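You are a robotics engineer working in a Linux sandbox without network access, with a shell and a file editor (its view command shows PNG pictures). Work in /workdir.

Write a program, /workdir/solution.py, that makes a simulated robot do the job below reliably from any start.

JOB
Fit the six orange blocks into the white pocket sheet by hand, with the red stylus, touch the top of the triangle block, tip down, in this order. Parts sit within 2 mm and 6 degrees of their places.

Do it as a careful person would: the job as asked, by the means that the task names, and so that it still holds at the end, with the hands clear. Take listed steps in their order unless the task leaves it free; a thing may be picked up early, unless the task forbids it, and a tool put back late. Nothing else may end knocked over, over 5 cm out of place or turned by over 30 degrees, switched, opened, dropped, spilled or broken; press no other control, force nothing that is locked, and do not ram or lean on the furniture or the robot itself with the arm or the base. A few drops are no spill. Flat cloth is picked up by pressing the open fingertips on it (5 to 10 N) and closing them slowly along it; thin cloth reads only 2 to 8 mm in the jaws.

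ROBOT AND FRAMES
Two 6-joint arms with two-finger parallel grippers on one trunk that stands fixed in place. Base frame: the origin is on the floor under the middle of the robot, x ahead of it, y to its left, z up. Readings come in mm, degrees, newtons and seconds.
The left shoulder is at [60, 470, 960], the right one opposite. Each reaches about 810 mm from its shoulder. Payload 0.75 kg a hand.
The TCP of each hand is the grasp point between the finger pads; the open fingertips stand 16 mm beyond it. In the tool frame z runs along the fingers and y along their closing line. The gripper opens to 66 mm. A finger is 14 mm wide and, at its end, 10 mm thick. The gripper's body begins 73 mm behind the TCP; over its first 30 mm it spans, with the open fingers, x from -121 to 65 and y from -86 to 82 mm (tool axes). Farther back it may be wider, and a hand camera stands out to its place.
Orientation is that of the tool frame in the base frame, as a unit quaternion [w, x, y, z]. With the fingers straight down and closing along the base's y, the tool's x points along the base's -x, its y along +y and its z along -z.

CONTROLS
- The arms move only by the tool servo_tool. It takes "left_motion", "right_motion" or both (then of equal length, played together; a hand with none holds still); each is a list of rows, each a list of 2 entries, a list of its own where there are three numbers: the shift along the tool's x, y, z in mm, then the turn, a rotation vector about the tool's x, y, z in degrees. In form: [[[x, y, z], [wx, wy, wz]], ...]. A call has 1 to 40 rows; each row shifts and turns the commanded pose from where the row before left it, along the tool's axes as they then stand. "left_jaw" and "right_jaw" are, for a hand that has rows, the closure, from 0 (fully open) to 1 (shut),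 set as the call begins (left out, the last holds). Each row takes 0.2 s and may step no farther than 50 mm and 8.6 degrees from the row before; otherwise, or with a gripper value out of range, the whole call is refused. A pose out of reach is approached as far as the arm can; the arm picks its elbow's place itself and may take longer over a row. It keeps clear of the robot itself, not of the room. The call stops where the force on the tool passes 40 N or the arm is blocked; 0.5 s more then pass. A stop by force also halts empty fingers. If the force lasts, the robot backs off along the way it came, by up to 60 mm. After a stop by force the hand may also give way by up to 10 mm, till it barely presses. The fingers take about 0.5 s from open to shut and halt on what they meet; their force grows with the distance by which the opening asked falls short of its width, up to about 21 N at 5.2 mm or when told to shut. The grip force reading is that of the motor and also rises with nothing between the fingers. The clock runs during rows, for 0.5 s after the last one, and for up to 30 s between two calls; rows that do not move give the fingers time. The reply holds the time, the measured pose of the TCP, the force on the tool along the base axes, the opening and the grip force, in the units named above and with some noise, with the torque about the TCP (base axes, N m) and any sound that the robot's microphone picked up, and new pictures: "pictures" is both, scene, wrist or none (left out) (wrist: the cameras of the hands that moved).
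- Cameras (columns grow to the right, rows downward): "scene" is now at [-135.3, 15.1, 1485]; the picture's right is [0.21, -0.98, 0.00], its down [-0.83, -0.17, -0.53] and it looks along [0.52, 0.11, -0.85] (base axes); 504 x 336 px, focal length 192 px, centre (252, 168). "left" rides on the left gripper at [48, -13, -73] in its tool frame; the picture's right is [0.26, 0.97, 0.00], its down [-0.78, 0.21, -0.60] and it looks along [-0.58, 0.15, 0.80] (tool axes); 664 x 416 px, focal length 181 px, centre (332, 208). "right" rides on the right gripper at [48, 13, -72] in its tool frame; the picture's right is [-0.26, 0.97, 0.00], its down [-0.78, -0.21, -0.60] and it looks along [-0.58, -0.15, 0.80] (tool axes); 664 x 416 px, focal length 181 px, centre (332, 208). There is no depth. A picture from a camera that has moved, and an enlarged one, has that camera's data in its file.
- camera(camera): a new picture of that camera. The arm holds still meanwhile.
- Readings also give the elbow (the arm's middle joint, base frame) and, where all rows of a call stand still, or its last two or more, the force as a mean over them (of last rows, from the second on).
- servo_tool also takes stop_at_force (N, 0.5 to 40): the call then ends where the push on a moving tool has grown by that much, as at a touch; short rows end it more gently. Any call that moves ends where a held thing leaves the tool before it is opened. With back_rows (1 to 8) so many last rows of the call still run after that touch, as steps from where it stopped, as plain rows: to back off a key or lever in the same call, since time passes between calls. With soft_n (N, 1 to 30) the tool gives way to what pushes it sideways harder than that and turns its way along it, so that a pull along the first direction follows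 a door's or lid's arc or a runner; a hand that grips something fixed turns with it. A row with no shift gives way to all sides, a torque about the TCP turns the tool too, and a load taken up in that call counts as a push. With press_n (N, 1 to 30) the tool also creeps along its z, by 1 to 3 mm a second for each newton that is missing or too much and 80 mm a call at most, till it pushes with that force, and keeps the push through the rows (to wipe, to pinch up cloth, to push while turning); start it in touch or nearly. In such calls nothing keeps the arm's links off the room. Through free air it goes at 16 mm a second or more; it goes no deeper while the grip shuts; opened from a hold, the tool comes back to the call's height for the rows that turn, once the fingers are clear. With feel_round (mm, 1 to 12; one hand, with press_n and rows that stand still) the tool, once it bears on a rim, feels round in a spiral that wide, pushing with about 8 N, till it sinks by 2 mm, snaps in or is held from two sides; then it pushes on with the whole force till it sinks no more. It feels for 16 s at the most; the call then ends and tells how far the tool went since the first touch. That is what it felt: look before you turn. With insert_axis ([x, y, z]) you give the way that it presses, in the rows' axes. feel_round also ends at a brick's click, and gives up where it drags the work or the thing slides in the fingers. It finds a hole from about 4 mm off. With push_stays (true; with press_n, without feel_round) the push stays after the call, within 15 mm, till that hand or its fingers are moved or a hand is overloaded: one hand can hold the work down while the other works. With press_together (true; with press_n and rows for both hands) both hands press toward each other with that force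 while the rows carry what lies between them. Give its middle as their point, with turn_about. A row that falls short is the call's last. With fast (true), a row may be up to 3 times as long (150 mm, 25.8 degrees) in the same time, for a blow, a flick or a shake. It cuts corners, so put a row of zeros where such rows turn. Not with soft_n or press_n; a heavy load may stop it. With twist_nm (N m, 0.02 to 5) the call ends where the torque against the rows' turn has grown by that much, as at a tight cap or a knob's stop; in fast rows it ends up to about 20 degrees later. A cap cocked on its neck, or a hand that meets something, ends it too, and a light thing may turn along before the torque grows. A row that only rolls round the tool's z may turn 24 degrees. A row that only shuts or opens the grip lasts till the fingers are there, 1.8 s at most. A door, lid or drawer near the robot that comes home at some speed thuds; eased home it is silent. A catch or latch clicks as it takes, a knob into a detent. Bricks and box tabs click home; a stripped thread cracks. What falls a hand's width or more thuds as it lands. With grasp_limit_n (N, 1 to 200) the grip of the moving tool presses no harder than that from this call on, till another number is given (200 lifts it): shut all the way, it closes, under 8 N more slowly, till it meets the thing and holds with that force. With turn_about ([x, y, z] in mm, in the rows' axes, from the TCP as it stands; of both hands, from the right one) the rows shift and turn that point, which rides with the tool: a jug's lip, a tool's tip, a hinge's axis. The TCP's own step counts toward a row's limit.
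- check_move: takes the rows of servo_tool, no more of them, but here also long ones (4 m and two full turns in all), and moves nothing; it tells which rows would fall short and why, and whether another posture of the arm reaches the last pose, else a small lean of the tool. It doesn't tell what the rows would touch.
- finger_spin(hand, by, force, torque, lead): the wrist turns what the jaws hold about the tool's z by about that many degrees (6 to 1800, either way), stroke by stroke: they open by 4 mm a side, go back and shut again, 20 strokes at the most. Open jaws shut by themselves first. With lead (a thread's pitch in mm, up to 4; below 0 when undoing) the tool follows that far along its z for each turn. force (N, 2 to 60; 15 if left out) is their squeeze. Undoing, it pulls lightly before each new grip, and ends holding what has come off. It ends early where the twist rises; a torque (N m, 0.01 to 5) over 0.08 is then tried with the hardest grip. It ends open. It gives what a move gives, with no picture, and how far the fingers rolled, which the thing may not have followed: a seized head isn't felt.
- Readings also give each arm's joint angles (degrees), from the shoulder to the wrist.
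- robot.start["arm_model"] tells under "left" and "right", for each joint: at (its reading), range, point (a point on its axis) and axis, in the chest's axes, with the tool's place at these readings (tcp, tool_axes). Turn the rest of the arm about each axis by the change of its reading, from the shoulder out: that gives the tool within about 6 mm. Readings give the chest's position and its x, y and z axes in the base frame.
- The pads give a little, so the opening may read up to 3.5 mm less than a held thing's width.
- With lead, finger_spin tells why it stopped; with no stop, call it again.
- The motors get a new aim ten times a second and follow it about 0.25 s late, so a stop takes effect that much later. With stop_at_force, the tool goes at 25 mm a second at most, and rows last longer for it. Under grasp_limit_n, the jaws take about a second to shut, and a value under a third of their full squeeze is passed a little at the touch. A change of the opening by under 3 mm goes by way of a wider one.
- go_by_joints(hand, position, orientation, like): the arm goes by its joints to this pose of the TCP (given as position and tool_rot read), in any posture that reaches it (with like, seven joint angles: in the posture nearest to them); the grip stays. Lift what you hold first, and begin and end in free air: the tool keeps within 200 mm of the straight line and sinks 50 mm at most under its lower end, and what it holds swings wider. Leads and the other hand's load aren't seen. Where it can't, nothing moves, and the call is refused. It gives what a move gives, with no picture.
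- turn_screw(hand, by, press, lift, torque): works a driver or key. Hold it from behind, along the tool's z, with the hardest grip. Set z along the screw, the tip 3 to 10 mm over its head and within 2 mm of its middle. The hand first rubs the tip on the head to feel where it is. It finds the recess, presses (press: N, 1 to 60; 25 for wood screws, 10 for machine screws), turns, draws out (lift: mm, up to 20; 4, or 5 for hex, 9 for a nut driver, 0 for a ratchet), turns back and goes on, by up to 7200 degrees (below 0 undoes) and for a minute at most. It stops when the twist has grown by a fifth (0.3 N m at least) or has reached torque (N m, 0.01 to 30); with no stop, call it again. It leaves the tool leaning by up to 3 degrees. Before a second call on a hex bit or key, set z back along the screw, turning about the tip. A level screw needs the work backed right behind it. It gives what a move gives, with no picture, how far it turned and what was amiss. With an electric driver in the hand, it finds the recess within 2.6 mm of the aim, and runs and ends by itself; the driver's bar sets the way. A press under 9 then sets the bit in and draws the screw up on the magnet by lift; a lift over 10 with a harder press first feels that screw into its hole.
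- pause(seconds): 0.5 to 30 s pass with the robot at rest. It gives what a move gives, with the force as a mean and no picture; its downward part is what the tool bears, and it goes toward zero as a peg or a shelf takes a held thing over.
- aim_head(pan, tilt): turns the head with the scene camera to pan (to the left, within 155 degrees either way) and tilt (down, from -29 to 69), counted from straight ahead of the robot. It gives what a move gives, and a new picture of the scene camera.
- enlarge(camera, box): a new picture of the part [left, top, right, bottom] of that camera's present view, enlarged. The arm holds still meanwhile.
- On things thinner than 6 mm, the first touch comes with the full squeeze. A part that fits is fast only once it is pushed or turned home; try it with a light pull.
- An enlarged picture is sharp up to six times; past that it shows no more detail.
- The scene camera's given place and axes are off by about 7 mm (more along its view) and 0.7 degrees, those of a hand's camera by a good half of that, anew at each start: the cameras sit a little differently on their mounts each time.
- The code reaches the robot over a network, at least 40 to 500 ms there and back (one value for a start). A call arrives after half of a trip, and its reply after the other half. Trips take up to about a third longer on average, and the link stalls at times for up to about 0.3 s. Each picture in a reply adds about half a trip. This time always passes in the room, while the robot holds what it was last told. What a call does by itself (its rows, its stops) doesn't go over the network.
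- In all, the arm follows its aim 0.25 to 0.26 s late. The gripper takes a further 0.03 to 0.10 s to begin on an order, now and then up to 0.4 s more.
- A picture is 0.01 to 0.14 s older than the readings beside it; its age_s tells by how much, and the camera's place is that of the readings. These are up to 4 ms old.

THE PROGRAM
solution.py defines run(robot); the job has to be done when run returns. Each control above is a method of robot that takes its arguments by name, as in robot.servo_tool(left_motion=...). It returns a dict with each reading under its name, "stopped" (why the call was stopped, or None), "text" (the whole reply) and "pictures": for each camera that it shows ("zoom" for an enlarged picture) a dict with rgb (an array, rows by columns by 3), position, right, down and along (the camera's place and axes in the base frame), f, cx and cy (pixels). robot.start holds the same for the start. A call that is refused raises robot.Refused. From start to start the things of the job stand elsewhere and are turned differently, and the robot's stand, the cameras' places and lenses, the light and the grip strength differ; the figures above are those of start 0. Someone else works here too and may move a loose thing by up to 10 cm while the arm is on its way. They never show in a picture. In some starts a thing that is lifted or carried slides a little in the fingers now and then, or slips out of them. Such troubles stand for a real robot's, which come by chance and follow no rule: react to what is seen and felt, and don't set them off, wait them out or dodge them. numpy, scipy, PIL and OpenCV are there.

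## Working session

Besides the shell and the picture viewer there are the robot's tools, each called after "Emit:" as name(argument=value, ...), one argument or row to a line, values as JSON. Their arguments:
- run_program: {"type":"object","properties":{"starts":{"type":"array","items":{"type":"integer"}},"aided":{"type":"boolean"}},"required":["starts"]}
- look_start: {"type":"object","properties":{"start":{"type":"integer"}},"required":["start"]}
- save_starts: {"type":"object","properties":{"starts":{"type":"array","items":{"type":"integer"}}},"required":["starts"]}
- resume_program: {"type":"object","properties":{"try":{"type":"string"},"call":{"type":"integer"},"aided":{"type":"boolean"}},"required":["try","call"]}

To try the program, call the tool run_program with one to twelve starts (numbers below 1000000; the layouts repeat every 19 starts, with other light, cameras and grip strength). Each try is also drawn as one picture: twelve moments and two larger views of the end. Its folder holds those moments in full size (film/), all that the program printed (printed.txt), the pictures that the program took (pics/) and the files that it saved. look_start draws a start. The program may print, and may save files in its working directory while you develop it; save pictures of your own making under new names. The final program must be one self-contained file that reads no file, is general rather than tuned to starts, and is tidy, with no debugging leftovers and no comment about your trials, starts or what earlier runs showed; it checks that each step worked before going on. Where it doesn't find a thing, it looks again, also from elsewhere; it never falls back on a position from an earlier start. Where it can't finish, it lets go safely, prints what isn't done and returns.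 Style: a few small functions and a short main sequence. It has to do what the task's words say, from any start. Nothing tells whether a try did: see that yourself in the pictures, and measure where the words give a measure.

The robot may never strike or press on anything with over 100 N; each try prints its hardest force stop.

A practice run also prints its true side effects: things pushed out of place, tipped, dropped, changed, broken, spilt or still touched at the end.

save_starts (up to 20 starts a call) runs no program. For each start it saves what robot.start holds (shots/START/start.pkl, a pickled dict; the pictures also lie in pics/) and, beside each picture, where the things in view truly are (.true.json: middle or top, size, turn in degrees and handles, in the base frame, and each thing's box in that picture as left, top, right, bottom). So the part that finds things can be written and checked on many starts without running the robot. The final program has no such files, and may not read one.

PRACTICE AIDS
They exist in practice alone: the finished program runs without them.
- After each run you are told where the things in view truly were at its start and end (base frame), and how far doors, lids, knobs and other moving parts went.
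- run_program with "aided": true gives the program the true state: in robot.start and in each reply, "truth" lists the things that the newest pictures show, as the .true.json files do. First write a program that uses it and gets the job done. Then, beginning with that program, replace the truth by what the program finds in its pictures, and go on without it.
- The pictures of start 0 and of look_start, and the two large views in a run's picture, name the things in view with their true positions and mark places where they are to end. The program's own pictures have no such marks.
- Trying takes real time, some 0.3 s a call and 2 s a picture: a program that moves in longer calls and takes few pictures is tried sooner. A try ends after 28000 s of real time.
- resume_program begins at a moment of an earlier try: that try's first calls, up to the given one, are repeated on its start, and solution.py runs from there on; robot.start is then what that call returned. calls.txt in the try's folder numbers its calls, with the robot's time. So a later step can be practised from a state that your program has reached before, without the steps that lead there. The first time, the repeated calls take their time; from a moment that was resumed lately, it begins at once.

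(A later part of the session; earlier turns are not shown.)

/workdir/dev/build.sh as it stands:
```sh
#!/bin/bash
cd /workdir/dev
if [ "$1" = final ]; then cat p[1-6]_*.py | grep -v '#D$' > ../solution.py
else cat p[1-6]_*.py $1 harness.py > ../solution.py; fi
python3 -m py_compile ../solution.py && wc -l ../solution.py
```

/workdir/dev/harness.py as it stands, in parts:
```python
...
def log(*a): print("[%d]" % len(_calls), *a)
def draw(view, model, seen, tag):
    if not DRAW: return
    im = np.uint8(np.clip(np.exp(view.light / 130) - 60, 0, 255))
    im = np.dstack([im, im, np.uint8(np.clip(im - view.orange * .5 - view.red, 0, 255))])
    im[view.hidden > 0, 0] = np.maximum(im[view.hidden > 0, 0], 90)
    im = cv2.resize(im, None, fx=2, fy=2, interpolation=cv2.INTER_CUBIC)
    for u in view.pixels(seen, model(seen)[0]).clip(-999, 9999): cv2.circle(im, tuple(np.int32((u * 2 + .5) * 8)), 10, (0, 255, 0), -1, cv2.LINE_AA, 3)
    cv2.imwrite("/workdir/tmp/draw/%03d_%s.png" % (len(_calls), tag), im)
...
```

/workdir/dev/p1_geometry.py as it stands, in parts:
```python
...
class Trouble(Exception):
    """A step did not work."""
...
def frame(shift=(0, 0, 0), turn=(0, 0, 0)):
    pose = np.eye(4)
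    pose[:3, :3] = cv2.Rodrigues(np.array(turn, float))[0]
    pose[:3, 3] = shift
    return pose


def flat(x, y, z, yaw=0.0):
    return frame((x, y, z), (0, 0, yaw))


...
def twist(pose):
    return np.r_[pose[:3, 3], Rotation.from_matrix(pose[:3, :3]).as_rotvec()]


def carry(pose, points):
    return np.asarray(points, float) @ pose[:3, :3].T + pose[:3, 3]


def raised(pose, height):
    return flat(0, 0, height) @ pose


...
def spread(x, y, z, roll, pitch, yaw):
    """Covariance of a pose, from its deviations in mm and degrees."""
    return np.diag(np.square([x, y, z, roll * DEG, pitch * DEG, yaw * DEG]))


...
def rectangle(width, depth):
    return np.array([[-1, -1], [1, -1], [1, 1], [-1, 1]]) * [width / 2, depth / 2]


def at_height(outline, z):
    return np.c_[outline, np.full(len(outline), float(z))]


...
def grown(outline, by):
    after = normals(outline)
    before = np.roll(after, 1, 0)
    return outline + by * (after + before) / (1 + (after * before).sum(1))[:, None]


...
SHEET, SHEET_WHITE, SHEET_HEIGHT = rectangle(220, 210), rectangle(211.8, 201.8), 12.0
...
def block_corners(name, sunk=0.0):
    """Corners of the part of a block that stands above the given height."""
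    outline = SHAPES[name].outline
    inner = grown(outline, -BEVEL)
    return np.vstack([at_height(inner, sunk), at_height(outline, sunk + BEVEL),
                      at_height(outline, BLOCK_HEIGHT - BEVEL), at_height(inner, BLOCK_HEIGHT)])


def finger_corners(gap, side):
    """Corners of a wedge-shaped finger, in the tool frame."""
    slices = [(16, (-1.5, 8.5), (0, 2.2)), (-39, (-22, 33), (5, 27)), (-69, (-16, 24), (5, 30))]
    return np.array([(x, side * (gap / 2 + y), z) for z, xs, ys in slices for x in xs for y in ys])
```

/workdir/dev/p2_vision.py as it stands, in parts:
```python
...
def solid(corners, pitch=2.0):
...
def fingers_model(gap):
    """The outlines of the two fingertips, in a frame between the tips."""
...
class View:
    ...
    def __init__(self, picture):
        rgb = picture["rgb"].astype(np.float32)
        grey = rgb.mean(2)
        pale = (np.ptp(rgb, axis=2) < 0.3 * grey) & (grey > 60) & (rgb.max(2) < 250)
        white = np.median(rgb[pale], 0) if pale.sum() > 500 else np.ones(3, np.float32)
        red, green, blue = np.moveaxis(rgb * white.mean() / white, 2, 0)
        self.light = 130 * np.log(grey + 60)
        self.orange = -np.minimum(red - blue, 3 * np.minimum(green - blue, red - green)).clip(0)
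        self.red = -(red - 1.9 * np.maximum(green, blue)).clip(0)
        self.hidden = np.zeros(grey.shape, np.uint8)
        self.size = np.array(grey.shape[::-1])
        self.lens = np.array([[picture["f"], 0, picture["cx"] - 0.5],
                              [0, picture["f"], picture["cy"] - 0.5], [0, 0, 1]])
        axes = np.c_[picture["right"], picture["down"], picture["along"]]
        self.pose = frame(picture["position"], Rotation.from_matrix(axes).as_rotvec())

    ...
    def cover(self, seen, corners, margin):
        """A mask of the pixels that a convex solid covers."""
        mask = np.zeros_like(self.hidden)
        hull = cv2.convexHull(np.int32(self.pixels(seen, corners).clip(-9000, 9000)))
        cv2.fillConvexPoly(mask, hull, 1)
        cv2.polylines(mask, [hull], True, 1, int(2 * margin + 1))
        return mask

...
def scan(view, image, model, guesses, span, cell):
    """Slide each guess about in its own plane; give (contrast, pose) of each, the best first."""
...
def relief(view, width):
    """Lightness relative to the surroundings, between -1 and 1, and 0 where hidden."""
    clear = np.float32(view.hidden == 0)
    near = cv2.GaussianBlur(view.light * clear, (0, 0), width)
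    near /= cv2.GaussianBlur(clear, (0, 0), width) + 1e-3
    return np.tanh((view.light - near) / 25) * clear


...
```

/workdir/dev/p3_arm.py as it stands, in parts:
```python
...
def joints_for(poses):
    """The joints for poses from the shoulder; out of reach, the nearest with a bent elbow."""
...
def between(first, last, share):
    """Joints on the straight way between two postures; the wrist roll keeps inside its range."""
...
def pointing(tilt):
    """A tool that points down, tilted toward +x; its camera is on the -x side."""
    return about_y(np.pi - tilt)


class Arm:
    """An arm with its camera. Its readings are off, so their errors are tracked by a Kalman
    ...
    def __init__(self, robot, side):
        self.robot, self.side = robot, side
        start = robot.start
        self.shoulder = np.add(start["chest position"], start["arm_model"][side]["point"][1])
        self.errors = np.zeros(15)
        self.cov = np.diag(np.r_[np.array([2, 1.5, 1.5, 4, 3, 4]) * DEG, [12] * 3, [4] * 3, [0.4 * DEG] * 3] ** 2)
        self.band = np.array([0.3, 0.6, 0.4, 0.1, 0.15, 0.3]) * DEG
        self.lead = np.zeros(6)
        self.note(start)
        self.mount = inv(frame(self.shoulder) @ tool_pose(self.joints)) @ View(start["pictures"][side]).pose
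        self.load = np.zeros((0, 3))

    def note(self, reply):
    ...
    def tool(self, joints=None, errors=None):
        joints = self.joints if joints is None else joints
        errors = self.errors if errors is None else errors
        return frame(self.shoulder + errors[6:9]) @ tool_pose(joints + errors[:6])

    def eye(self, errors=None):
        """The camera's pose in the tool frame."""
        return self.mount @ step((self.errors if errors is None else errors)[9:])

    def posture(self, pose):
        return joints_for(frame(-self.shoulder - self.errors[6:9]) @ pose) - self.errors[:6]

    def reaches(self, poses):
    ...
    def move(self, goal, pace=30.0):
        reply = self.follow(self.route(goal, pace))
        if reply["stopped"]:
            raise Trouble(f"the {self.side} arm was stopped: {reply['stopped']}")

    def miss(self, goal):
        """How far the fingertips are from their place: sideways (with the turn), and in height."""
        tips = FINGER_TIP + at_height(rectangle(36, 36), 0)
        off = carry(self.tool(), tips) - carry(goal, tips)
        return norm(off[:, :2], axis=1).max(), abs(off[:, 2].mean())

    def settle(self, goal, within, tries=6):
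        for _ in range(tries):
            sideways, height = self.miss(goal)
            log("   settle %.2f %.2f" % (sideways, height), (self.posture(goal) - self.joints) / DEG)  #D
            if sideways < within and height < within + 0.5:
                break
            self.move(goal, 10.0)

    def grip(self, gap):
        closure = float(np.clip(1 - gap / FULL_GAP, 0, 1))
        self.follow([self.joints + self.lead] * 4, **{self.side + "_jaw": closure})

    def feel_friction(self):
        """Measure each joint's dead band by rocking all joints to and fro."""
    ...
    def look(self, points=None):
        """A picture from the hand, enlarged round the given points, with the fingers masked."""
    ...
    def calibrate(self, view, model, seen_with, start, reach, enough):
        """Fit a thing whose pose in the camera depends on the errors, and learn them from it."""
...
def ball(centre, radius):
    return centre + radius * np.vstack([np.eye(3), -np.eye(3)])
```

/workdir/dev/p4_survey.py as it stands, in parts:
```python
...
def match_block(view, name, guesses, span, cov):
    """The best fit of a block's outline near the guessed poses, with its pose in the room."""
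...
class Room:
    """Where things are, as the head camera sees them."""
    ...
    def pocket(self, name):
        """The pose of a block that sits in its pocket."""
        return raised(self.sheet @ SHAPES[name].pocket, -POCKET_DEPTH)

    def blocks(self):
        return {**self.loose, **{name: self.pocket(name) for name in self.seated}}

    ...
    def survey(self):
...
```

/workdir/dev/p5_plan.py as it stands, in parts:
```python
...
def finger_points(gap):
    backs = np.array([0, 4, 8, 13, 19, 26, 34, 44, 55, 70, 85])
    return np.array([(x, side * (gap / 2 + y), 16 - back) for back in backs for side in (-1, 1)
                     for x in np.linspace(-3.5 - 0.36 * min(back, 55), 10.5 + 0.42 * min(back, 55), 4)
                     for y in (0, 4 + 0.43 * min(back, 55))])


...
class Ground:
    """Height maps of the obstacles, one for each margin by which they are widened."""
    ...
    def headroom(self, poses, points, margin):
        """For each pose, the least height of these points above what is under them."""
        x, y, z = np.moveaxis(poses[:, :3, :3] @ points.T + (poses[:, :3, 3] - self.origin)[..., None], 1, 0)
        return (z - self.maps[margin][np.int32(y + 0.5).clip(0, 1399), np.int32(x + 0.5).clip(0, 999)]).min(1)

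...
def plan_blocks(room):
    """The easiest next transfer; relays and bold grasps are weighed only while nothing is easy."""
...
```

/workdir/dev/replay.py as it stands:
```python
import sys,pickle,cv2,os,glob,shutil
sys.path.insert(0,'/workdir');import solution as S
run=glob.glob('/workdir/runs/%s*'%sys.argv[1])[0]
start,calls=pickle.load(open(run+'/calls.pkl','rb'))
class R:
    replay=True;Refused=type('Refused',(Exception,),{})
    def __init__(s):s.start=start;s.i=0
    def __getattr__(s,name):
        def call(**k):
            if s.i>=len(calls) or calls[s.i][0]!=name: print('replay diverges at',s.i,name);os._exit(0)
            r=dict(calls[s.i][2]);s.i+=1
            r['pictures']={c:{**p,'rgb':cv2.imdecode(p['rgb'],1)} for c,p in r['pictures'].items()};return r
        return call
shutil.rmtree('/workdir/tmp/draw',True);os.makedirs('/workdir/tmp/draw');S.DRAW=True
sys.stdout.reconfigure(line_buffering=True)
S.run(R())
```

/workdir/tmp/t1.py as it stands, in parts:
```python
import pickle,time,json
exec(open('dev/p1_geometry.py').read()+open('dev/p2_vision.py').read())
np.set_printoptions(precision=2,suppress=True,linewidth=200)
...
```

```bash
cd /workdir/dev
cat > p6_skills.py <<'E'


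# ---------------------------------------------------------------- moving and looking

def travel(arm, goal, ground):
    """Rise, cross and sink to a pose, going no higher than it takes to clear everything."""
    way = np.array([arm.tool(between(arm.joints, arm.posture(goal), share)) for share in np.linspace(0, 1, 60)])
    lack = 11 - ground.headroom(way, np.vstack([BODY, finger_points(arm.gap), arm.load]), 16)
    level = (way[:, 2, 3] + lack)[lack > 0].max(initial=0)
    for pose in (arm.tool(), goal):
        if pose[2, 3] < level - 1:
            arm.move(raised(pose, level - pose[2, 3]))
    arm.move(goal)


def parking(arm):
    return frame(arm.shoulder + [250, 0, 70]) @ pointing(0)


def see_fingertips(arm):
    """Find where the camera sits on the hand, from the fingertips before a light ground."""
    view = arm.look(carry(arm.tool(), FINGER_TIP + at_height(rectangle(60, arm.gap + 50), -10)))
    view.hidden[:] = 0
    model = fingers_model(arm.gap)
    guesses = [inv(arm.eye()) @ frame(FINGER_TIP + [0, 0, z]) for z in range(-12, 13, 2)]
    start = scan(view, relief(view, 25), model, guesses, 14, 0.5)[0][1]
    return arm.calibrate(view, model, lambda errors: inv(arm.eye(errors)) @ frame(FINGER_TIP), start, 6, 0.5)


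def see_sheet(room, arm, span=0):
    """Correct the arm's errors by the sheet; with a span, first search that far for it."""
    view = arm.look()
    view.hidden |= cv2.dilate(np.uint8(np.minimum(view.orange, view.red) < -25), np.ones((7, 7)))
    start = None
    if span:
        guesses = [inv(view.pose) @ raised(room.sheet, z) @ flat(0, 0, 0, yaw * DEG)
                   for yaw in range(-12, 13, 2) for z in (-16, 0, 16)]
        start = scan(view, relief(view, 10), sheet_sketch, guesses, span, 2.0)[0][1]

    def seen_with(errors):
        return inv(arm.tool(errors=errors) @ arm.eye(errors)) @ room.sheet
    return arm.calibrate(view, sheet_model, seen_with, start, 7, 0.65)


def viewpoint(room, arm, height, turn):
    """A pose in reach from which the hand's camera sees the sheet."""
    way = (room.sheet[:3, 3] - arm.shoulder)[:2]
    place = arm.shoulder[:2] + way * min(1 - 60 / norm(way), 590 / norm(way))
    return flat(*place, room.table + height, np.arctan2(way[1], way[0]) + turn * DEG) @ pointing(15 * DEG)


def get_ready(room, arm):
    """Learn the arm's friction, its camera's mount and its errors."""
    arm.feel_friction()
    arm.grip(44)
    fingertips = sheets = 0
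    for height, turn in ((170, 0), (150, 25), (150, -25), (190, 10), (140, -10)):
        travel(arm, viewpoint(room, arm, height, turn), Ground(room))
        fingertips += see_fingertips(arm)
        sheets += see_sheet(room, arm, 60)
        if min(fingertips, sheets) >= 2:
            break
    travel(arm, parking(arm), Ground(room))
    if not (fingertips and sheets):
        raise Trouble(f"the {arm.side} hand's camera does not make out its fingers and the sheet")
    log("errors", arm.errors[:6] / DEG, arm.errors[6:12], arm.errors[12:] / DEG)  #D


def hide_blocks(room, view, but):
    for name, pose in room.blocks().items():
        if name != but:
            view.hidden |= view.cover(inv(view.pose) @ pose, block_corners(name), view.lens[0, 0] / 100)


def see_block(room, arm, name, pose, span):
    """Where a block that is expected near this pose lies, by the hand's camera."""
    view = arm.look(ball(raised(pose, 9)[:3, 3], 32 + span))
    guesses = [pose @ flat(0, 0, 0, yaw * DEG) for yaw in range(-12, 13, 4)]
    share, found = match_block(view, name, guesses, span, spread(5, 5, 4, 2, 2, 8))
    log("  see %s %.2f" % (name, share), (found - pose)[:3, 3], twist(inv(pose) @ found)[3:] / DEG)  #D
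    draw(view, solid(block_corners(name)), inv(view.pose) @ found, "blk")  #D
    if share < 0.6:
        raise Trouble(f"the {name} block is not where it was seen")
    return found


def see_held(room, arm, name):
    """Find the block between the fingers anew, since it may have slid."""
    view = arm.look(ball(raised(arm.tool() @ arm.held(), 9)[:3, 3], 38))
    hide_blocks(room, view, name)
    model = solid(block_corners(name))
    fits = [fit(view, view.orange, model, arm.in_view, spread(3, 3, 3, 5, 5, 5), reach=reach) for reach in (8, 40)]
    best = max(fits, key=lambda result: result.share)
    log("  held %s %.2f n %d gap %.1f" % (name, best.share, best.count, arm.gap), twist(inv(arm.in_view) @ best.seen) / [1, 1, 1, DEG, DEG, DEG])  #D
    draw(view, model, best.seen, "held")  #D
    if best.share < 0.55 or arm.gap < 10:
        raise Trouble(f"the {name} block is not in the fingers")
    arm.hold(arm.eye() @ best.seen, block_corners(name))


# ---------------------------------------------------------------- the blocks

def close_on(arm, grasp, pose, corners):
    """Sink from just above a thing and grip it."""
    arm.move(pose @ grasp.pose, 5)
    arm.settle(pose @ grasp.pose, 1.2, 3)
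    if arm.miss(pose @ grasp.pose)[1] > 3:
        raise Trouble("the fingers landed on something")
    held = inv(arm.tool()) @ pose
    arm.grip(0)
    log("  gripped gap %.1f of %.1f" % (arm.gap, grasp.width))  #D
    if not -6 < arm.gap - grasp.width < 3:
        raise Trouble("the fingers did not close on it as planned")
    arm.hold(held, corners)


def let_go(arm, rise):
    arm.grip(arm.gap + 11)
    arm.hold(None)
    arm.move(raised(arm.tool(), rise), 10)


def take_block(room, transfer):
    name, grasp = transfer.name, transfer.grasp
    arm, pose = grasp.arm, room.loose[name]
    arm.grip(transfer.opening)
    travel(arm, raised(pose @ grasp.pose, 40), Ground(room))
    see_sheet(room, arm)
    for span in (18, 5):
        pose = see_block(room, arm, name, pose, span)
        arm.settle(raised(pose @ grasp.pose, 15), 1.0, 3)
    close_on(arm, grasp, pose, block_corners(name))
    see_held(room, arm, name)


def hold_over(room, arm, name, target, height, within):
    """Bring the held block over a place, by what the hand's camera sees of both."""
    for _ in range(4):
        seen = see_sheet(room, arm)
        see_held(room, arm, name)
        goal = raised(target, height) @ inv(arm.held())
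        sideways, vertical = arm.miss(goal)
        log("  over: %.2f %.2f" % (sideways, vertical))  #D
        if sideways < within and vertical < 1.5:
            break
        arm.settle(goal, 0.7 * within, 4)
    return seen


def standing_off(arm, target):
    """How high the held thing is above its place."""
    return (arm.tool() @ arm.held())[2, 3] - target[2, 3]


def insert(room, arm, name, target):
    """Press the block into its pocket; where it stays on the rim, rub it round there."""
    for _ in range(3):
        if not hold_over(room, arm, name, target, POCKET_DEPTH + 3, 0.8):
            raise Trouble("the sheet is not where it was seen")
        arm.move(raised(target, -3) @ inv(arm.held()), 2.5)
        log("  pressed", twist(inv(target) @ arm.tool() @ arm.held()) / [1, 1, 1, DEG, DEG, DEG])  #D
        for x, y in np.vstack([arc(2, 4), arc(3.5, 6)]):
            if standing_off(arm, target) < 1.5:
                return
            arm.move(target @ flat(x, y, -4, x * DEG) @ inv(arm.held()), 2)
            log("  rubbed", twist(inv(target) @ arm.tool() @ arm.held()) / [1, 1, 1, DEG, DEG, DEG])  #D
        arm.move(raised(target, POCKET_DEPTH + 6) @ inv(arm.held()), 5)
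    raise Trouble(f"the {name} block does not go into its pocket")


def move_block(room, transfer):
    name, arm, target = transfer.name, transfer.grasp.arm, transfer.target
    take_block(room, transfer)
    travel(arm, raised(target, 30) @ inv(arm.held()), Ground(room, name))
    if norm((target - room.pocket(name))[:3, 3]) < 1:
        insert(room, arm, name, target)
    else:
        hold_over(room, arm, name, target, 8, 2.5)
        arm.move(raised(target, -2) @ inv(arm.held()), 3)
    room.loose[name] = target
    let_go(arm, 30)


def fit_blocks(room):
    for _ in range(30):
        room.survey()
        if len(room.seated) == len(SHAPES):
            return
        transfer = plan_blocks(room)
        if transfer is None:
            raise Trouble("no block that is left can be seen and reached")
        log("PLAN", transfer.name, transfer.grasp.arm.side, "cost %.1f tilt %.0f" % (transfer.cost, np.arccos(-transfer.grasp.pose[2, 2]) / DEG), transfer.target[:3, 3])  #D
        move_block(room, transfer)
        travel(transfer.grasp.arm, parking(transfer.grasp.arm), Ground(room))


def run(robot):
    arms = [Arm(robot, side) for side in ("left", "right")]
    for arm in arms:
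        arm.move(parking(arm))
    room = Room(robot, arms)
    room.survey()
    for arm in arms:
        get_ready(room, arm)
    fit_blocks(room)
E
python3 - <<'E'
s=open('p3_arm.py').read()
s=s.replace('''        self.load = np.zeros((0, 3))
''','''        self.hold(None)
''')
s=s.replace('''    def posture(self, pose):
        return joints_for(frame(-self.shoulder - self.errors[6:9]) @ pose) - self.errors[:6]
''','''    def hold(self, pose, corners=None):
        """Note the pose in the tool frame of what the fingers hold, or that they hold nothing."""
        self.in_view = None if pose is None else inv(self.eye()) @ pose
        self.load = np.zeros((0, 3)) if pose is None else carry(pose, corners)

    def held(self):
        return self.eye() @ self.in_view

    def posture(self, poses):
        return joints_for(frame(-self.shoulder - self.errors[6:9]) @ poses) - self.errors[:6]
''')
open('p3_arm.py','w').write(s)
E
cat > x1.py <<'E'
def fit_blocks(room): pass
E
./build.sh x1.py
```

```text
1107 ../solution.py
```

Emit:
run_program(
  starts=[0],
)

```text
start 0: the program ran to its end; ended at 65 s after 38 calls; force stops 0; side effects: none; picture: runs/007_start0/film.png
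truly, at the start (base frame, mm): square block middle [512.0, -98.0, 759.0], turned -34.0 degrees; triangle block middle [382.0, -107.0, 763.0], turned -105.0 degrees; semicircle block middle [393.0, 22.0, 763.0], turned -85.0 degrees; pentagon block middle [463.0, 13.0, 763.0], turned -102.0 degrees; diamond block middle [384.0, -42.0, 763.0], turned -13.0 degrees; trapezoid block middle [466.0, -209.0, 759.0], turned 134.0 degrees; red stylus middle [547.0, 34.0, 808.0], turned -83.0 degrees; pocket sheet middle [455.0, 195.0, 756.0], turned -90.0 degrees; carrying handle middle [619.0, 165.0, 789.0], turned to -0.0 degrees (shut 0.0, open 90.0); stylus stand middle [547.0, 34.0, 772.0], turned -83.0 degrees; block tray middle [418.0, -46.0, 754.0], turned -97.0 degrees; left latch lever middle [621.0, 325.0, 822.0], turned to -0.0 degrees (shut 0.0, open 110.0); left latch loop middle [621.0, 325.0, 809.0], turned to 0.0 degrees (shut 0.0, open 170.0); right latch lever middle [621.0, 5.0, 822.0], turned to -0.0 degrees (shut 0.0, open 110.0); right latch loop middle [621.0, 5.0, 809.0], turned to 0.0 degrees (shut 0.0, open 170.0); power switch middle [623.0, -73.0, 805.0], turned to 12.0 degrees (shut -12.0, open 12.0)
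truly, at the end (base frame, mm): square block middle [512.0, -98.0, 759.0], turned -34.0 degrees; triangle block middle [382.0, -107.0, 763.0], turned -105.0 degrees; semicircle block middle [393.0, 22.0, 763.0], turned -85.0 degrees; pentagon block middle [463.0, 13.0, 763.0], turned -102.0 degrees; diamond block middle [384.0, -42.0, 763.0], turned -13.0 degrees; trapezoid block middle [466.0, -209.0, 759.0], turned 134.0 degrees; red stylus middle [547.0, 34.0, 808.0], turned -83.0 degrees; pocket sheet middle [455.0, 195.0, 756.0], turned -90.0 degrees; touch pointer middle [635.0, -525.0, 755.0], turned -90.0 degrees
truly, parts that move: carrying handle turns from 0 (shut) to 90 (open) degrees: -0 at the start, -0 to -0 on the way, -0 at the end; left latch lever turns from 0 (shut) to 110 (open) degrees: -0 at the start, -0 to -0 on the way, -0 at the end; left latch loop turns from 0 (shut) to 170 (open) degrees: 0 at the start, 0 to 0 on the way, 0 at the end; right latch lever turns from 0 (shut) to 110 (open) degrees: -0 at the start, -0 to -0 on the way, -0 at the end; right latch loop turns from 0 (shut) to 170 (open) degrees: 0 at the start, 0 to 0 on the way, 0 at the end; power switch turns from -12 (shut) to 12 (open) degrees: 12 at the start, 12 to 12 on the way, 12 at the end; stop button rim turns from 0 (shut) to 50 (open) degrees: -0 at the start, -0 to -0 on the way, -0 at the end; emergency stop button slides from 0 (shut) to 4 (open) mm: -0 at the start, -0 to -0 on the way, -0 at the end
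[5] sheet share 1.00
[8]   pentagon 1.00 [455.97   4.51 759.24] yaw 42.0 lean 1.5 next 0.55
[8]   semicircle 1.00 [387.11  13.15 759.25] yaw -85.4 lean 2.1 next 0.61
[8]   triangle 1.00 [ 370.87 -113.8   759.22] yaw 15.0 lean 1.2 next 0.47
[8]   diamond 0.93 [378.78 -50.26 759.11] yaw 166.6 lean 0.5 next 0.53
[8]   trapezoid 0.92 [ 459.59 -217.18  755.06] yaw 134.8 lean 4.2 next 0.61
[8]   square 0.90 [ 506.65 -106.9   754.89] yaw 57.2 lean 4.1 next 0.49
[9]   stylus [np.float64(0.26), np.float64(0.55)] [540.78  26.75 763.64]
[9] survey: sheet [451.21 186.15 767.68] -90.36177879768314 seated [] loose ['diamond', 'pentagon', 'semicircle', 'square', 'trapezoid', 'triangle']
[14] left band [0.14 0.37 0.51 0.34 0.24 0.31] overruns [[-0.58  0.69 -1.01  0.63  0.22 -0.49]
 [-0.68 -0.01 -0.12 -0.   -0.33 -0.87]
 [-0.5   0.73 -1.27  0.85  0.32 -0.31]
 [-0.78 -0.18 -0.1   0.12 -0.07 -0.99]
 [-0.23  0.45 -1.02  0.63  0.24 -0.14]]
[17]   calib left share 0.86 n 100 [0. 0. 0.] [ 0.  0. -0.]
[18]   calib left share 0.99 n 446 [-4.18 -6.78  5.02] [-3.72  1.62  5.37]
[20]   calib left share 0.88 n 101 [-0.02  0.02  0.02] [-0.01  0.03 -0.03]
[21]   calib left share 0.99 n 330 [0.43 0.04 0.92] [ 0.09 -0.23  0.01]
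[22] errors [ 0.06 -0.63 -0.23 -3.02 -0.08 -4.1 ] [-1.23  0.62 -0.32  0.43  5.25 -0.64] [-0.15  0.13 -0.17]
[27] right band [0.38 0.46 0.61 0.1  0.2  0.5 ] overruns [[ 0.72  0.28 -1.01  0.12  0.07  0.76]
 [ 0.12 -0.47 -0.21 -0.25  0.01 -0.03]
 [ 0.74  0.6  -1.46 -0.11  0.42  0.93]
 [-0.09 -0.37 -0.03 -0.14 -0.16 -0.14]
 [ 0.9   0.53 -1.39  0.13  0.42  1.06]]
[30]   calib right share 0.82 n 94 [-0. -0. -0.] [ 0. -0.  0.]
[31]   calib right share 0.59 n 196 [0. 0. 0.] [-0.  0.  0.]
[33]   calib right share 0.84 n 96 [0. 0. 0.] [-0.  0. -0.]
[34]   calib right share 0.70 n 270 [-3.55 -5.97  1.63] [0.07 0.07 0.53]
[36]   calib right share 0.84 n 96 [ 0.01  0.01 -0.02] [-0.03  0.01 -0.  ]
[37]   calib right share 0.76 n 229 [-0.97 -1.33  3.42] [-0.36 -0.67 -0.44]
[38] errors [ 0.61 -0.48 -0.55 -0.77  1.27  0.48] [-0.61 -7.89 -2.85 -1.43  1.9   1.51] [-0.23  0.09  0.  ]
real time 101 s, calls 38, pictures 17
```

```bash
cd /workdir; time python3 dev/replay.py 007 > /dev/null; ls tmp/draw; cat > tmp/m.py <<'E'
import sys,cv2,numpy as np,glob
# montage: m.py cols width files...
cols,w=int(sys.argv[1]),int(sys.argv[2]);ims=[]
for f in sys.argv[3:]:
    f=f if '/' in f else sorted(glob.glob('/workdir/tmp/draw/%s*'%f))[-1]
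    im=cv2.imread(f);im=cv2.resize(im,(w,int(w*.63)),interpolation=cv2.INTER_AREA);cv2.putText(im,f.split('/')[-1][:14],(4,14),0,.45,(0,255,255),1);ims.append(im)
while len(ims)%cols:ims.append(ims[0]*0)
cv2.imwrite('/workdir/tmp/a.png',np.vstack([np.hstack(ims[i:i+cols]) for i in range(0,len(ims),cols)]))
E
python3 tmp/m.py 2 760 009 017 018 031 034 037
```

```text
009_sty.png
017_cal.png
018_cal.png
020_cal.png
021_cal.png
030_cal.png
031_cal.png
033_cal.png
034_cal.png
036_cal.png
037_cal.png
real	0m16.157s
user	0m14.735s
sys	0m0.483s
```

View /workdir/tmp/a.png

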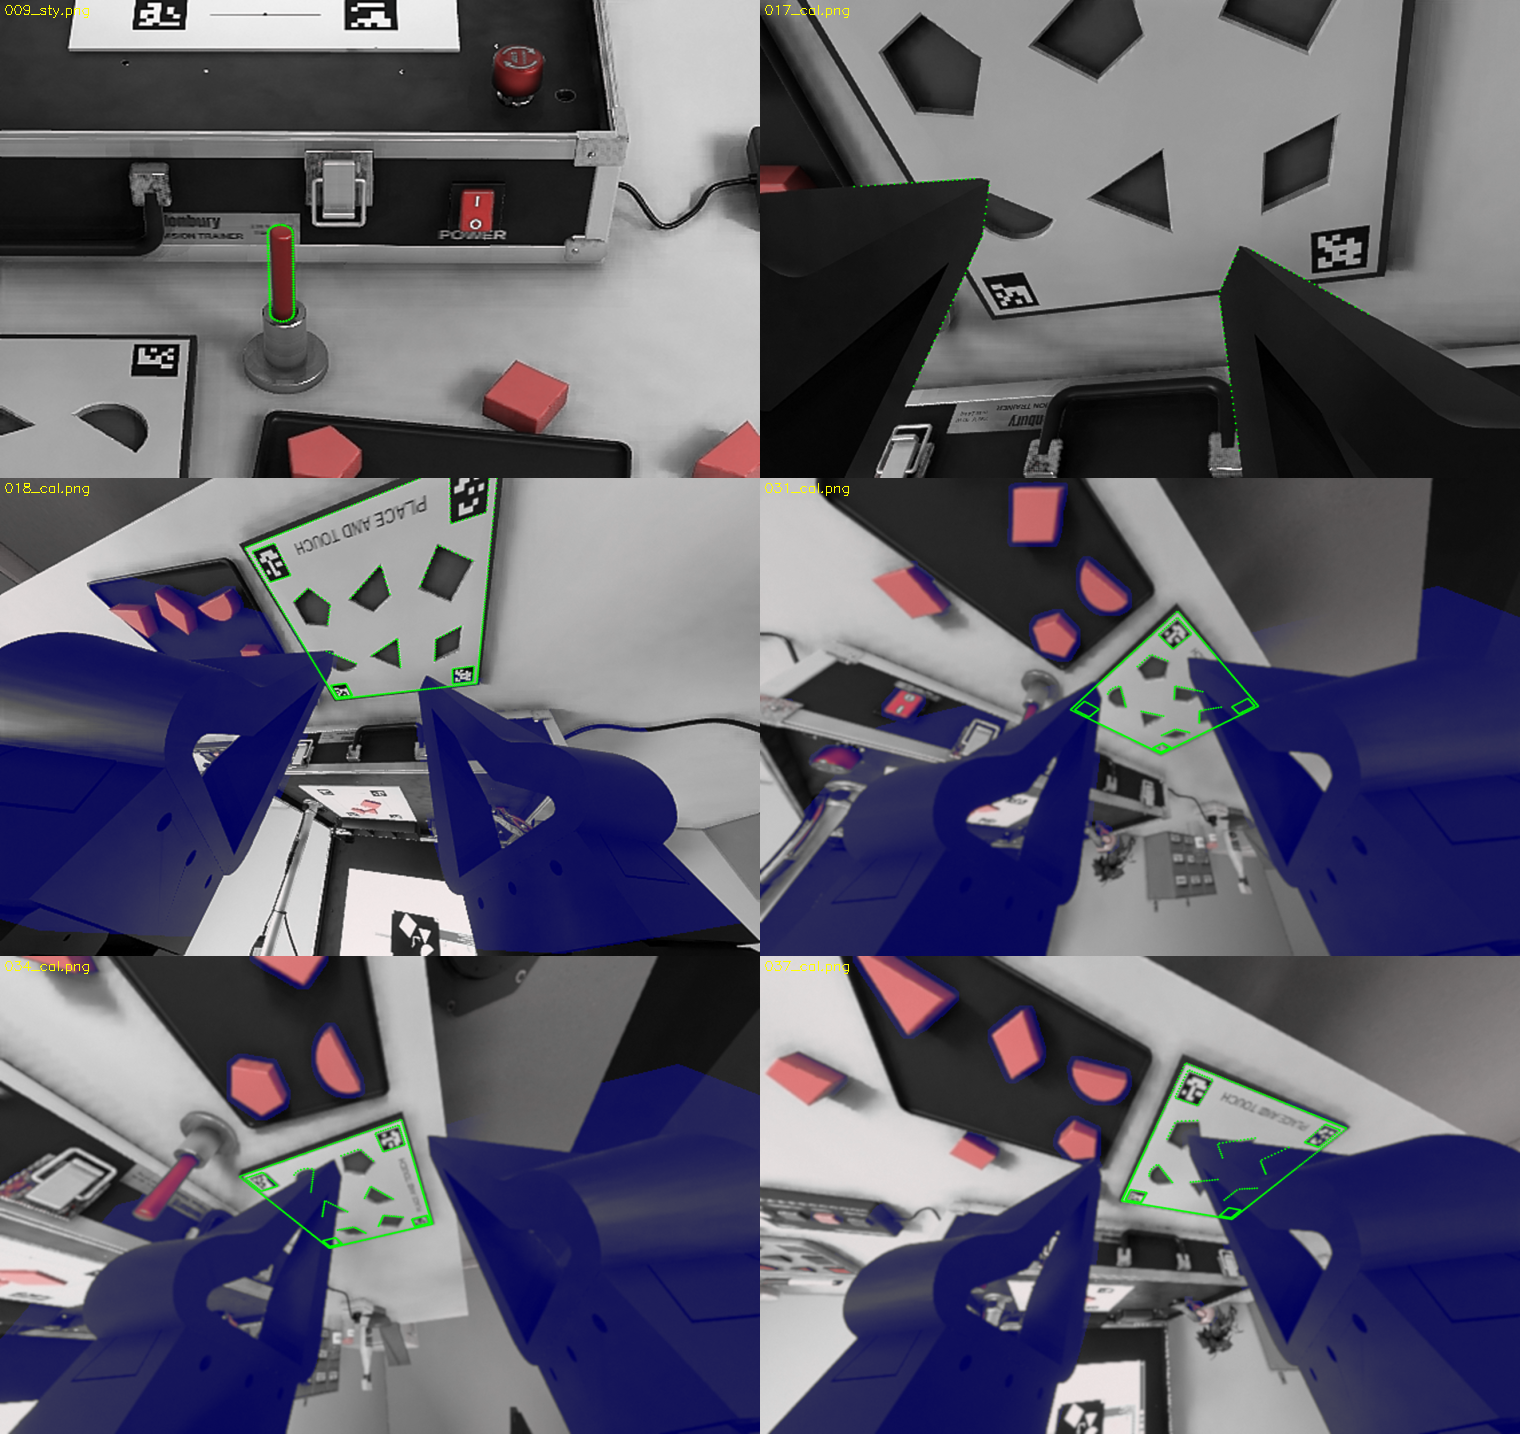

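```bash
cd /workdir/dev; python3 - <<'E'
s=open('p2_vision.py').read()
s=s.replace("self.red = -(red - 1.9 * np.maximum(green, blue)).clip(0)","self.red = -(red - green - 2 * (green - blue).clip(0)).clip(0)")
open('p2_vision.py','w').write(s)
s=open('p1_geometry.py').read()
a=s.index('    slices = [(16');
s=s[:a]+'''    corners = [(-1.5, 0, 16), (8.5, 0, 16), (-1.5, 2.2, 16), (8.5, 2.2, 16), (-22, 5, -39), (30, 5, -39),
               (-22, 27, -39), (20, 27, -39), (-16, 5, -69), (20, 5, -69), (-16, 30, -69), (16, 30, -69)]
    return np.add(corners, [0, gap / 2, 0]) * [1, side, 1]
'''
open('p1_geometry.py','w').write(s)
s=open('p6_skills.py').read()
s=s.replace('''    view = arm.look()
    view.hidden |=''','''    view = arm.look(carry(room.sheet, at_height(grown(SHEET, 10 + span / 2), 0)))
    view.hidden |=''')
open('p6_skills.py','w').write(s)
E
./build.sh
```

```text
1107 ../solution.py
```

Emit:
run_program(
  starts=[0],
)

```text
start 0: the program crashed; ended at 153 s after 103 calls; force stops 0; side effects: none; picture: runs/008_start0/film.png
truly, at the start (base frame, mm): square block middle [512.0, -98.0, 759.0], turned -34.0 degrees; triangle block middle [382.0, -107.0, 763.0], turned -105.0 degrees; semicircle block middle [393.0, 22.0, 763.0], turned -85.0 degrees; pentagon block middle [463.0, 13.0, 763.0], turned -102.0 degrees; diamond block middle [384.0, -42.0, 763.0], turned -13.0 degrees; trapezoid block middle [466.0, -209.0, 759.0], turned 134.0 degrees; red stylus middle [547.0, 34.0, 808.0], turned -83.0 degrees; pocket sheet middle [455.0, 195.0, 756.0], turned -90.0 degrees; carrying handle middle [619.0, 165.0, 789.0], turned to -0.0 degrees (shut 0.0, open 90.0); stylus stand middle [547.0, 34.0, 772.0], turned -83.0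 degrees; block tray middle [418.0, -46.0, 754.0], turned -97.0 degrees; left latch lever middle [621.0, 325.0, 822.0], turned to -0.0 degrees (shut 0.0, open 110.0); left latch loop middle [621.0, 325.0, 809.0], turned to 0.0 degrees (shut 0.0, open 170.0); right latch lever middle [621.0, 5.0, 822.0], turned to -0.0 degrees (shut 0.0, open 110.0); right latch loop middle [621.0, 5.0, 809.0], turned to 0.0 degrees (shut 0.0, open 170.0); power switch middle [623.0, -73.0, 805.0], turned to 12.0 degrees (shut -12.0, open 12.0)
truly, at the end (base frame, mm): square block middle [512.0, -98.0, 759.0], turned -34.0 degrees; triangle block middle [382.0, -107.0, 763.0], turned -105.0 degrees; semicircle block middle [393.0, 22.0, 763.0], turned -85.0 degrees; pentagon block middle [463.0, 13.0, 763.0], turned -102.0 degrees; diamond block middle [491.0, 264.0, 765.0], turned -37.0 degrees; trapezoid block middle [466.0, -209.0, 759.0], turned 134.0 degrees; block tray middle [418.0, -46.0, 754.0], turned -97.0 degrees; stylus stand middle [547.0, 34.0, 772.0], turned -83.0 degrees; power switch middle [623.0, -73.0, 805.0], turned to 12.0 degrees (shut -12.0, open 12.0); pocket sheet middle [455.0, 194.0, 756.0], turned -90.0 degrees; carrying handle middle [619.0, 165.0, 789.0], turned to -0.0 degrees (shut 0.0, open 90.0); emergency stop button middle [689.0, -96.0, 854.0], slid to -0.0 (shut 0.0, open 4.0); stop button rim middle [689.0, -96.0, 854.0], turned to -0.0 degrees (shut 0.0, open 50.0); left latch loop middle [621.0, 325.0, 809.0], turned to 0.0 degrees (shut 0.0, open 170.0); left latch lever middle [621.0, 325.0, 822.0], turned to -0.0 degrees (shut 0.0, open 110.0); square piece middle [831.0, 75.0, 840.0], turned -123.0 degrees
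truly, parts that move: carrying handle turns from 0 (shut) to 90 (open) degrees: -0 at the start, -0 to -0 on the way, -0 at the end; left latch lever turns from 0 (shut) to 110 (open) degrees: -0 at the start, -0 to -0 on the way, -0 at the end; left latch loop turns from 0 (shut) to 170 (open) degrees: 0 at the start, 0 to 0 on the way, 0 at the end; right latch lever turns from 0 (shut) to 110 (open) degrees: -0 at the start, -0 to -0 on the way, -0 at the end; right latch loop turns from 0 (shut) to 170 (open) degrees: 0 at the start, 0 to 0 on the way, 0 at the end; power switch turns from -12 (shut) to 12 (open) degrees: 12 at the start, 12 to 12 on the way, 12 at the end; stop button rim turns from 0 (shut) to 50 (open) degrees: -0 at the start, -0 to -0 on the way, -0 at the end; emergency stop button slides from 0 (shut) to 4 (open) mm: -0 at the start, -0 to -0 on the way, -0 at the end
.99
[84]   sits? diamond share 0.90 [0.37 1.1  0.85]
[87]   semicircle 1.00 [387.08  13.03 759.12] yaw -85.5 lean 2.1 next 0.59
[87]   triangle 1.00 [ 370.84 -114.    759.15] yaw 14.6 lean 1.6 next 0.46
[87]   pentagon 0.99 [455.82   4.48 759.23] yaw 42.1 lean 1.6 next 0.54
[87]   square 0.87 [ 506.72 -106.91  754.76] yaw 57.0 lean 5.1 next 0.49
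[87]   trapezoid 0.87 [ 459.61 -217.32  754.91] yaw 134.8 lean 3.9 next 0.59
[88]   stylus [np.float64(0.16), np.float64(0.25), np.float64(0.97)] [542.33  25.29 763.42]
[88] survey: sheet [451.17 186.08 767.59] -90.37028832413134 seated ['diamond'] loose ['pentagon', 'semicircle', 'square', 'trapezoid', 'triangle']
[88] PLAN pentagon left cost 1.1 tilt 8 [414.71 116.32 761.59]
[91]   calib left share 1.00 n 134 [ 0.7   1.89 -0.65] [ 0.21 -0.22 -0.13]
[92]   see pentagon 0.83 [-0.71  0.81 -0.78] [-0.37 -0.17 -0.59]
[92]    settle 8.28 20.11 [-0.31  0.48  3.02 -1.2  -4.75 -0.  ]
[93]    settle 5.10 4.47 [-0.32 -0.69  0.53 -0.39 -0.4   0.17]
[94]    settle 3.22 8.30 [ 0.1  -0.7  -0.15  0.03  0.02  0.17]
[96]   see pentagon 0.87 [-0.18 -0.12  0.05] [ 0.32 -0.17  0.19]
[96]    settle 1.73 6.67 [ 0.07 -0.03 -1.25  0.03  1.29 -0.03]
[97]    settle 3.68 4.50 [-0.15  0.03 -0.88  0.05  0.24 -0.03]
[98]    settle 2.88 4.18 [-0.16  0.11  0.56 -0.15 -0.32 -0.12]
[100]    settle 3.06 7.04 [ 0.09  0.45  0.44  0.2  -0.31 -0.01]
[101]    settle 2.26 3.00 [ 0.08  0.19 -0.95 -0.01  0.53  0.17]
[102]    settle 1.72 2.90 [ 0.07 -0.   -0.55 -0.    0.33  0.14]
real time 242 s, calls 103, pictures 42
Traceback (most recent call last):
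  File "solution.py", line 1104, in run
    try: _run(_Recorder(robot))
         ~~~~^^^^^^^^^^^^^^^^^^
  File "solution.py", line 1075, in run
    fit_blocks(room)
    ~~~~~~~~~~^^^^^^
  File "solution.py", line 1063, in fit_blocks
    move_block(room, transfer)
    ~~~~~~~~~~^^^^^^^^^^^^^^^^
  File "solution.py", line 1043, in move_block
    take_block(room, transfer)
    ~~~~~~~~~~^^^^^^^^^^^^^^^^
  File "solution.py", line 1002, in take_block
    close_on(arm, grasp, pose, block_corners(name))
    ~~~~~~~~^^^^^^^^^^^^^^^^^^^^^^^^^^^^^^^^^^^^^^^
  File "solution.py", line 978, in close_on
    raise Trouble("the fingers landed on something")
<run_path>.Trouble: the fingers landed on something
```

```bash
cd /workdir; sed -n '/errors/,$p' runs/008_start0/printed.txt | sed -n '12,80p' | cut -c1-150; cat runs/008_start0/calls.txt | sed -n '90,104p' | cut -c1-200
```

```text
[37] sheet share 1.00
[40]   semicircle 1.00 [387.08  13.   759.1 ] yaw -85.6 lean 2.0 next 0.61
[40]   triangle 1.00 [ 370.81 -113.99  759.16] yaw 14.6 lean 1.5 next 0.46
[40]   pentagon 0.96 [456.25   4.03 758.87] yaw 40.7 lean 2.3 next 0.54
[40]   diamond 0.93 [378.85 -50.35 758.98] yaw 166.6 lean 0.6 next 0.55
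[40]   square 0.88 [ 506.79 -106.91  754.71] yaw 57.0 lean 5.3 next 0.51
[40]   trapezoid 0.87 [ 459.6  -217.32  754.92] yaw 134.8 lean 3.9 next 0.61
[41]   stylus [np.float64(0.15), np.float64(0.23), np.float64(0.82)] [542.56  24.44 763.39]
[41] survey: sheet [451.17 186.08 767.59] -90.37028832413134 seated [] loose ['diamond', 'pentagon', 'semicircle', 'square', 'trapezoid', 'triangle']
[41] PLAN diamond left cost 1.3 tilt 8 [487.62 255.85 761.59]
[44]   calib left share 0.93 n 153 [ 4.45  1.37 -1.61] [-0.06 -0.25 -0.12]
[45]   see diamond 1.00 [-0.46  1.15 -0.43] [ 0.19  0.44 -0.05]
[45]    settle 9.63 18.62 [-0.57 -1.06  5.81 -0.83 -6.07 -0.94]
[46]    settle 3.34 7.95 [-0.25 -0.85  0.16 -0.16  0.43 -0.01]
[47]    settle 2.25 7.34 [-0.02 -0.73  0.07  0.   -0.06 -0.  ]
[49]   see diamond 0.93 [ 0.11 -0.04 -0.29] [-0.08 -0.04  0.08]
[49]    settle 0.62 0.34 [ 0.09  0.22 -0.4  -0.12  0.32  0.01]
[50]    settle 7.45 12.95 [-0.01  0.86  0.64 -0.03  0.37  0.01]
[51]    settle 1.04 1.57 [-0.02  0.04  0.22  0.01 -0.05 -0.03]
[52]   gripped gap 25.3 of 26.3
[53]   held diamond 0.94 n 49 gap 25.3 [-0.59  0.48  0.71 -0.35 -0.26  0.15]
[56]   calib left share 0.88 n 257 [-1.21 -3.3   0.68] [-0.03  0.56  0.18]
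[57]   held diamond 1.00 n 52 gap 25.3 [ 0.03 -0.09 -0.19 -0.14 -0.32 -0.2 ]
[57]   over: 5.12 21.29
[57]    settle 5.12 21.29 [ 0.01  1.75  1.67  1.04 -4.82 -0.07]
[58]    settle 2.52 6.43 [-0.14  0.62  0.28  0.47 -0.44 -0.49]
[59]    settle 2.64 0.23 [-0.21  0.03  0.   -0.26 -0.   -0.39]
[60]    settle 1.59 0.24 [-0.18  0.02 -0.12  0.1   0.31  0.13]
[62]   calib left share 0.89 n 237 [-0.05 -0.05 -0.03] [-0.    0.06 -0.01]
[63]   held diamond 0.96 n 50 gap 25.3 [ 0.08 -0.02  0.06 -0.13 -0.26 -0.05]
[63]   over: 1.64 0.50
[63]    settle 1.64 0.50 [ 0.19  0.04 -0.14 -0.49 -0.12  0.27]
[64]    settle 2.79 0.64 [ 0.01 -0.08  0.26  0.21  0.3   0.05]
[65]    settle 1.00 0.91 [-0.02 -0.13  0.06 -0.09 -0.23 -0.03]
[66]    settle 1.25 1.09 [-0.01 -0.11 -0.02  0.06 -0.19 -0.03]
[68]   calib left share 0.88 n 235 [-0.   -0.16 -0.06] [-0.    0.01  0.01]
[69]   held diamond 0.98 n 51 gap 25.3 [ 0.1   0.06  0.07  0.39 -0.02 -0.08]
[69]   over: 1.25 0.70
[69]    settle 1.25 0.70 [-0.1   0.02 -0.21  0.39  0.02 -0.34]
[70]    settle 2.15 1.01 [-0.17 -0.12  0.43  0.33 -0.19 -0.39]
[71]    settle 1.98 0.54 [ 0.17 -0.13  0.4  -0.37 -0.08  0.56]
[72]    settle 2.37 2.97 [ 0.15 -0.15 -0.4  -0.15  0.34  0.52]
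[74]   calib left share 0.87 n 237 [ 0.04 -0.07  0.07] [ 0.   -0.01 -0.01]
[75]   held diamond 0.98 n 51 gap 25.3 [ 0.   -0.05  0.03 -0.18 -0.01  0.03]
[75]   over: 0.78 0.96
[76]   pressed [-2.45 -1.29  4.31 -0.04  0.54  0.2 ]
[77]   rubbed [-2.84 -0.54  2.95 -0.48  1.16  0.96]
[78]   rubbed [-3.15 -0.29 -1.28  0.24  0.39  0.93]
[84] sheet share 0.99
[84]   sits? diamond share 0.90 [0.37 1.1  0.85]
[87]   semicircle 1.00 [387.08  13.03 759.12] yaw -85.5 lean 2.1 next 0.59
[87]   triangle 1.00 [ 370.84 -114.    759.15] yaw 14.6 lean 1.6 next 0.46
[87]   pentagon 0.99 [455.82   4.48 759.23] yaw 42.1 lean 1.6 next 0.54
[87]   square 0.87 [ 506.72 -106.91  754.76] yaw 57.0 lean 5.1 next 0.49
[87]   trapezoid 0.87 [ 459.61 -217.32  754.91] yaw 134.8 lean 3.9 next 0.59
[88]   stylus [np.float64(0.16), np.float64(0.25), np.float64(0.97)] [542.33  25.29 763.42]
[88] survey: sheet [451.17 186.08 767.59] -90.37028832413134 seated ['diamond'] loose ['pentagon', 'semicircle', 'square', 'trapezoid', 'triangle']
[88] PLAN pentagon left cost 1.1 tilt 8 [414.71 116.32 761.59]
[91]   calib left share 1.00 n 134 [ 0.7   1.89 -0.65] [ 0.21 -0.22 -0.13]
[92]   see pentagon 0.83 [-0.71  0.81 -0.78] [-0.37 -0.17 -0.59]
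[92]    settle 8.28 20.11 [-0.31  0.48  3.02 -1.2  -4.75 -0.  ]
[93]    settle 5.10 4.47 [-0.32 -0.69  0.53 -0.39 -0.4   0.17]
[94]    settle 3.22 8.30 [ 0.1  -0.7  -0.15  0.03  0.02  0.17]
[96]   see pentagon 0.87 [-0.18 -0.12  0.05] [ 0.32 -0.17  0.19]
[96]    settle 1.73 6.67 [ 0.07 -0.03 -1.25  0.03  1.29 -0.03]
[97]    settle 3.68 4.50 [-0.15  0.03 -0.88  0.05  0.24 -0.03]
[98]    settle 2.88 4.18 [-0.16  0.11  0.56 -0.15 -0.32 -0.12]
[100]    settle 3.06 7.04 [ 0.09  0.45  0.44  0.2  -0.31 -0.01]
[101]    settle 2.26 3.00 [ 0.08  0.19 -0.95 -0.01  0.53  0.17]
90 140.4 s servo_tool
91 140.7 s enlarge
92 141.3 s enlarge
93 143.0 s servo_tool
94 143.9 s servo_tool
95 144.9 s servo_tool
96 145.2 s enlarge
97 146.4 s servo_tool
98 147.4 s servo_tool
99 148.4 s servo_tool
100 150.1 s servo_tool
101 151.1 s servo_tool
102 152.1 s servo_tool
103 153.1 s servo_tool
```

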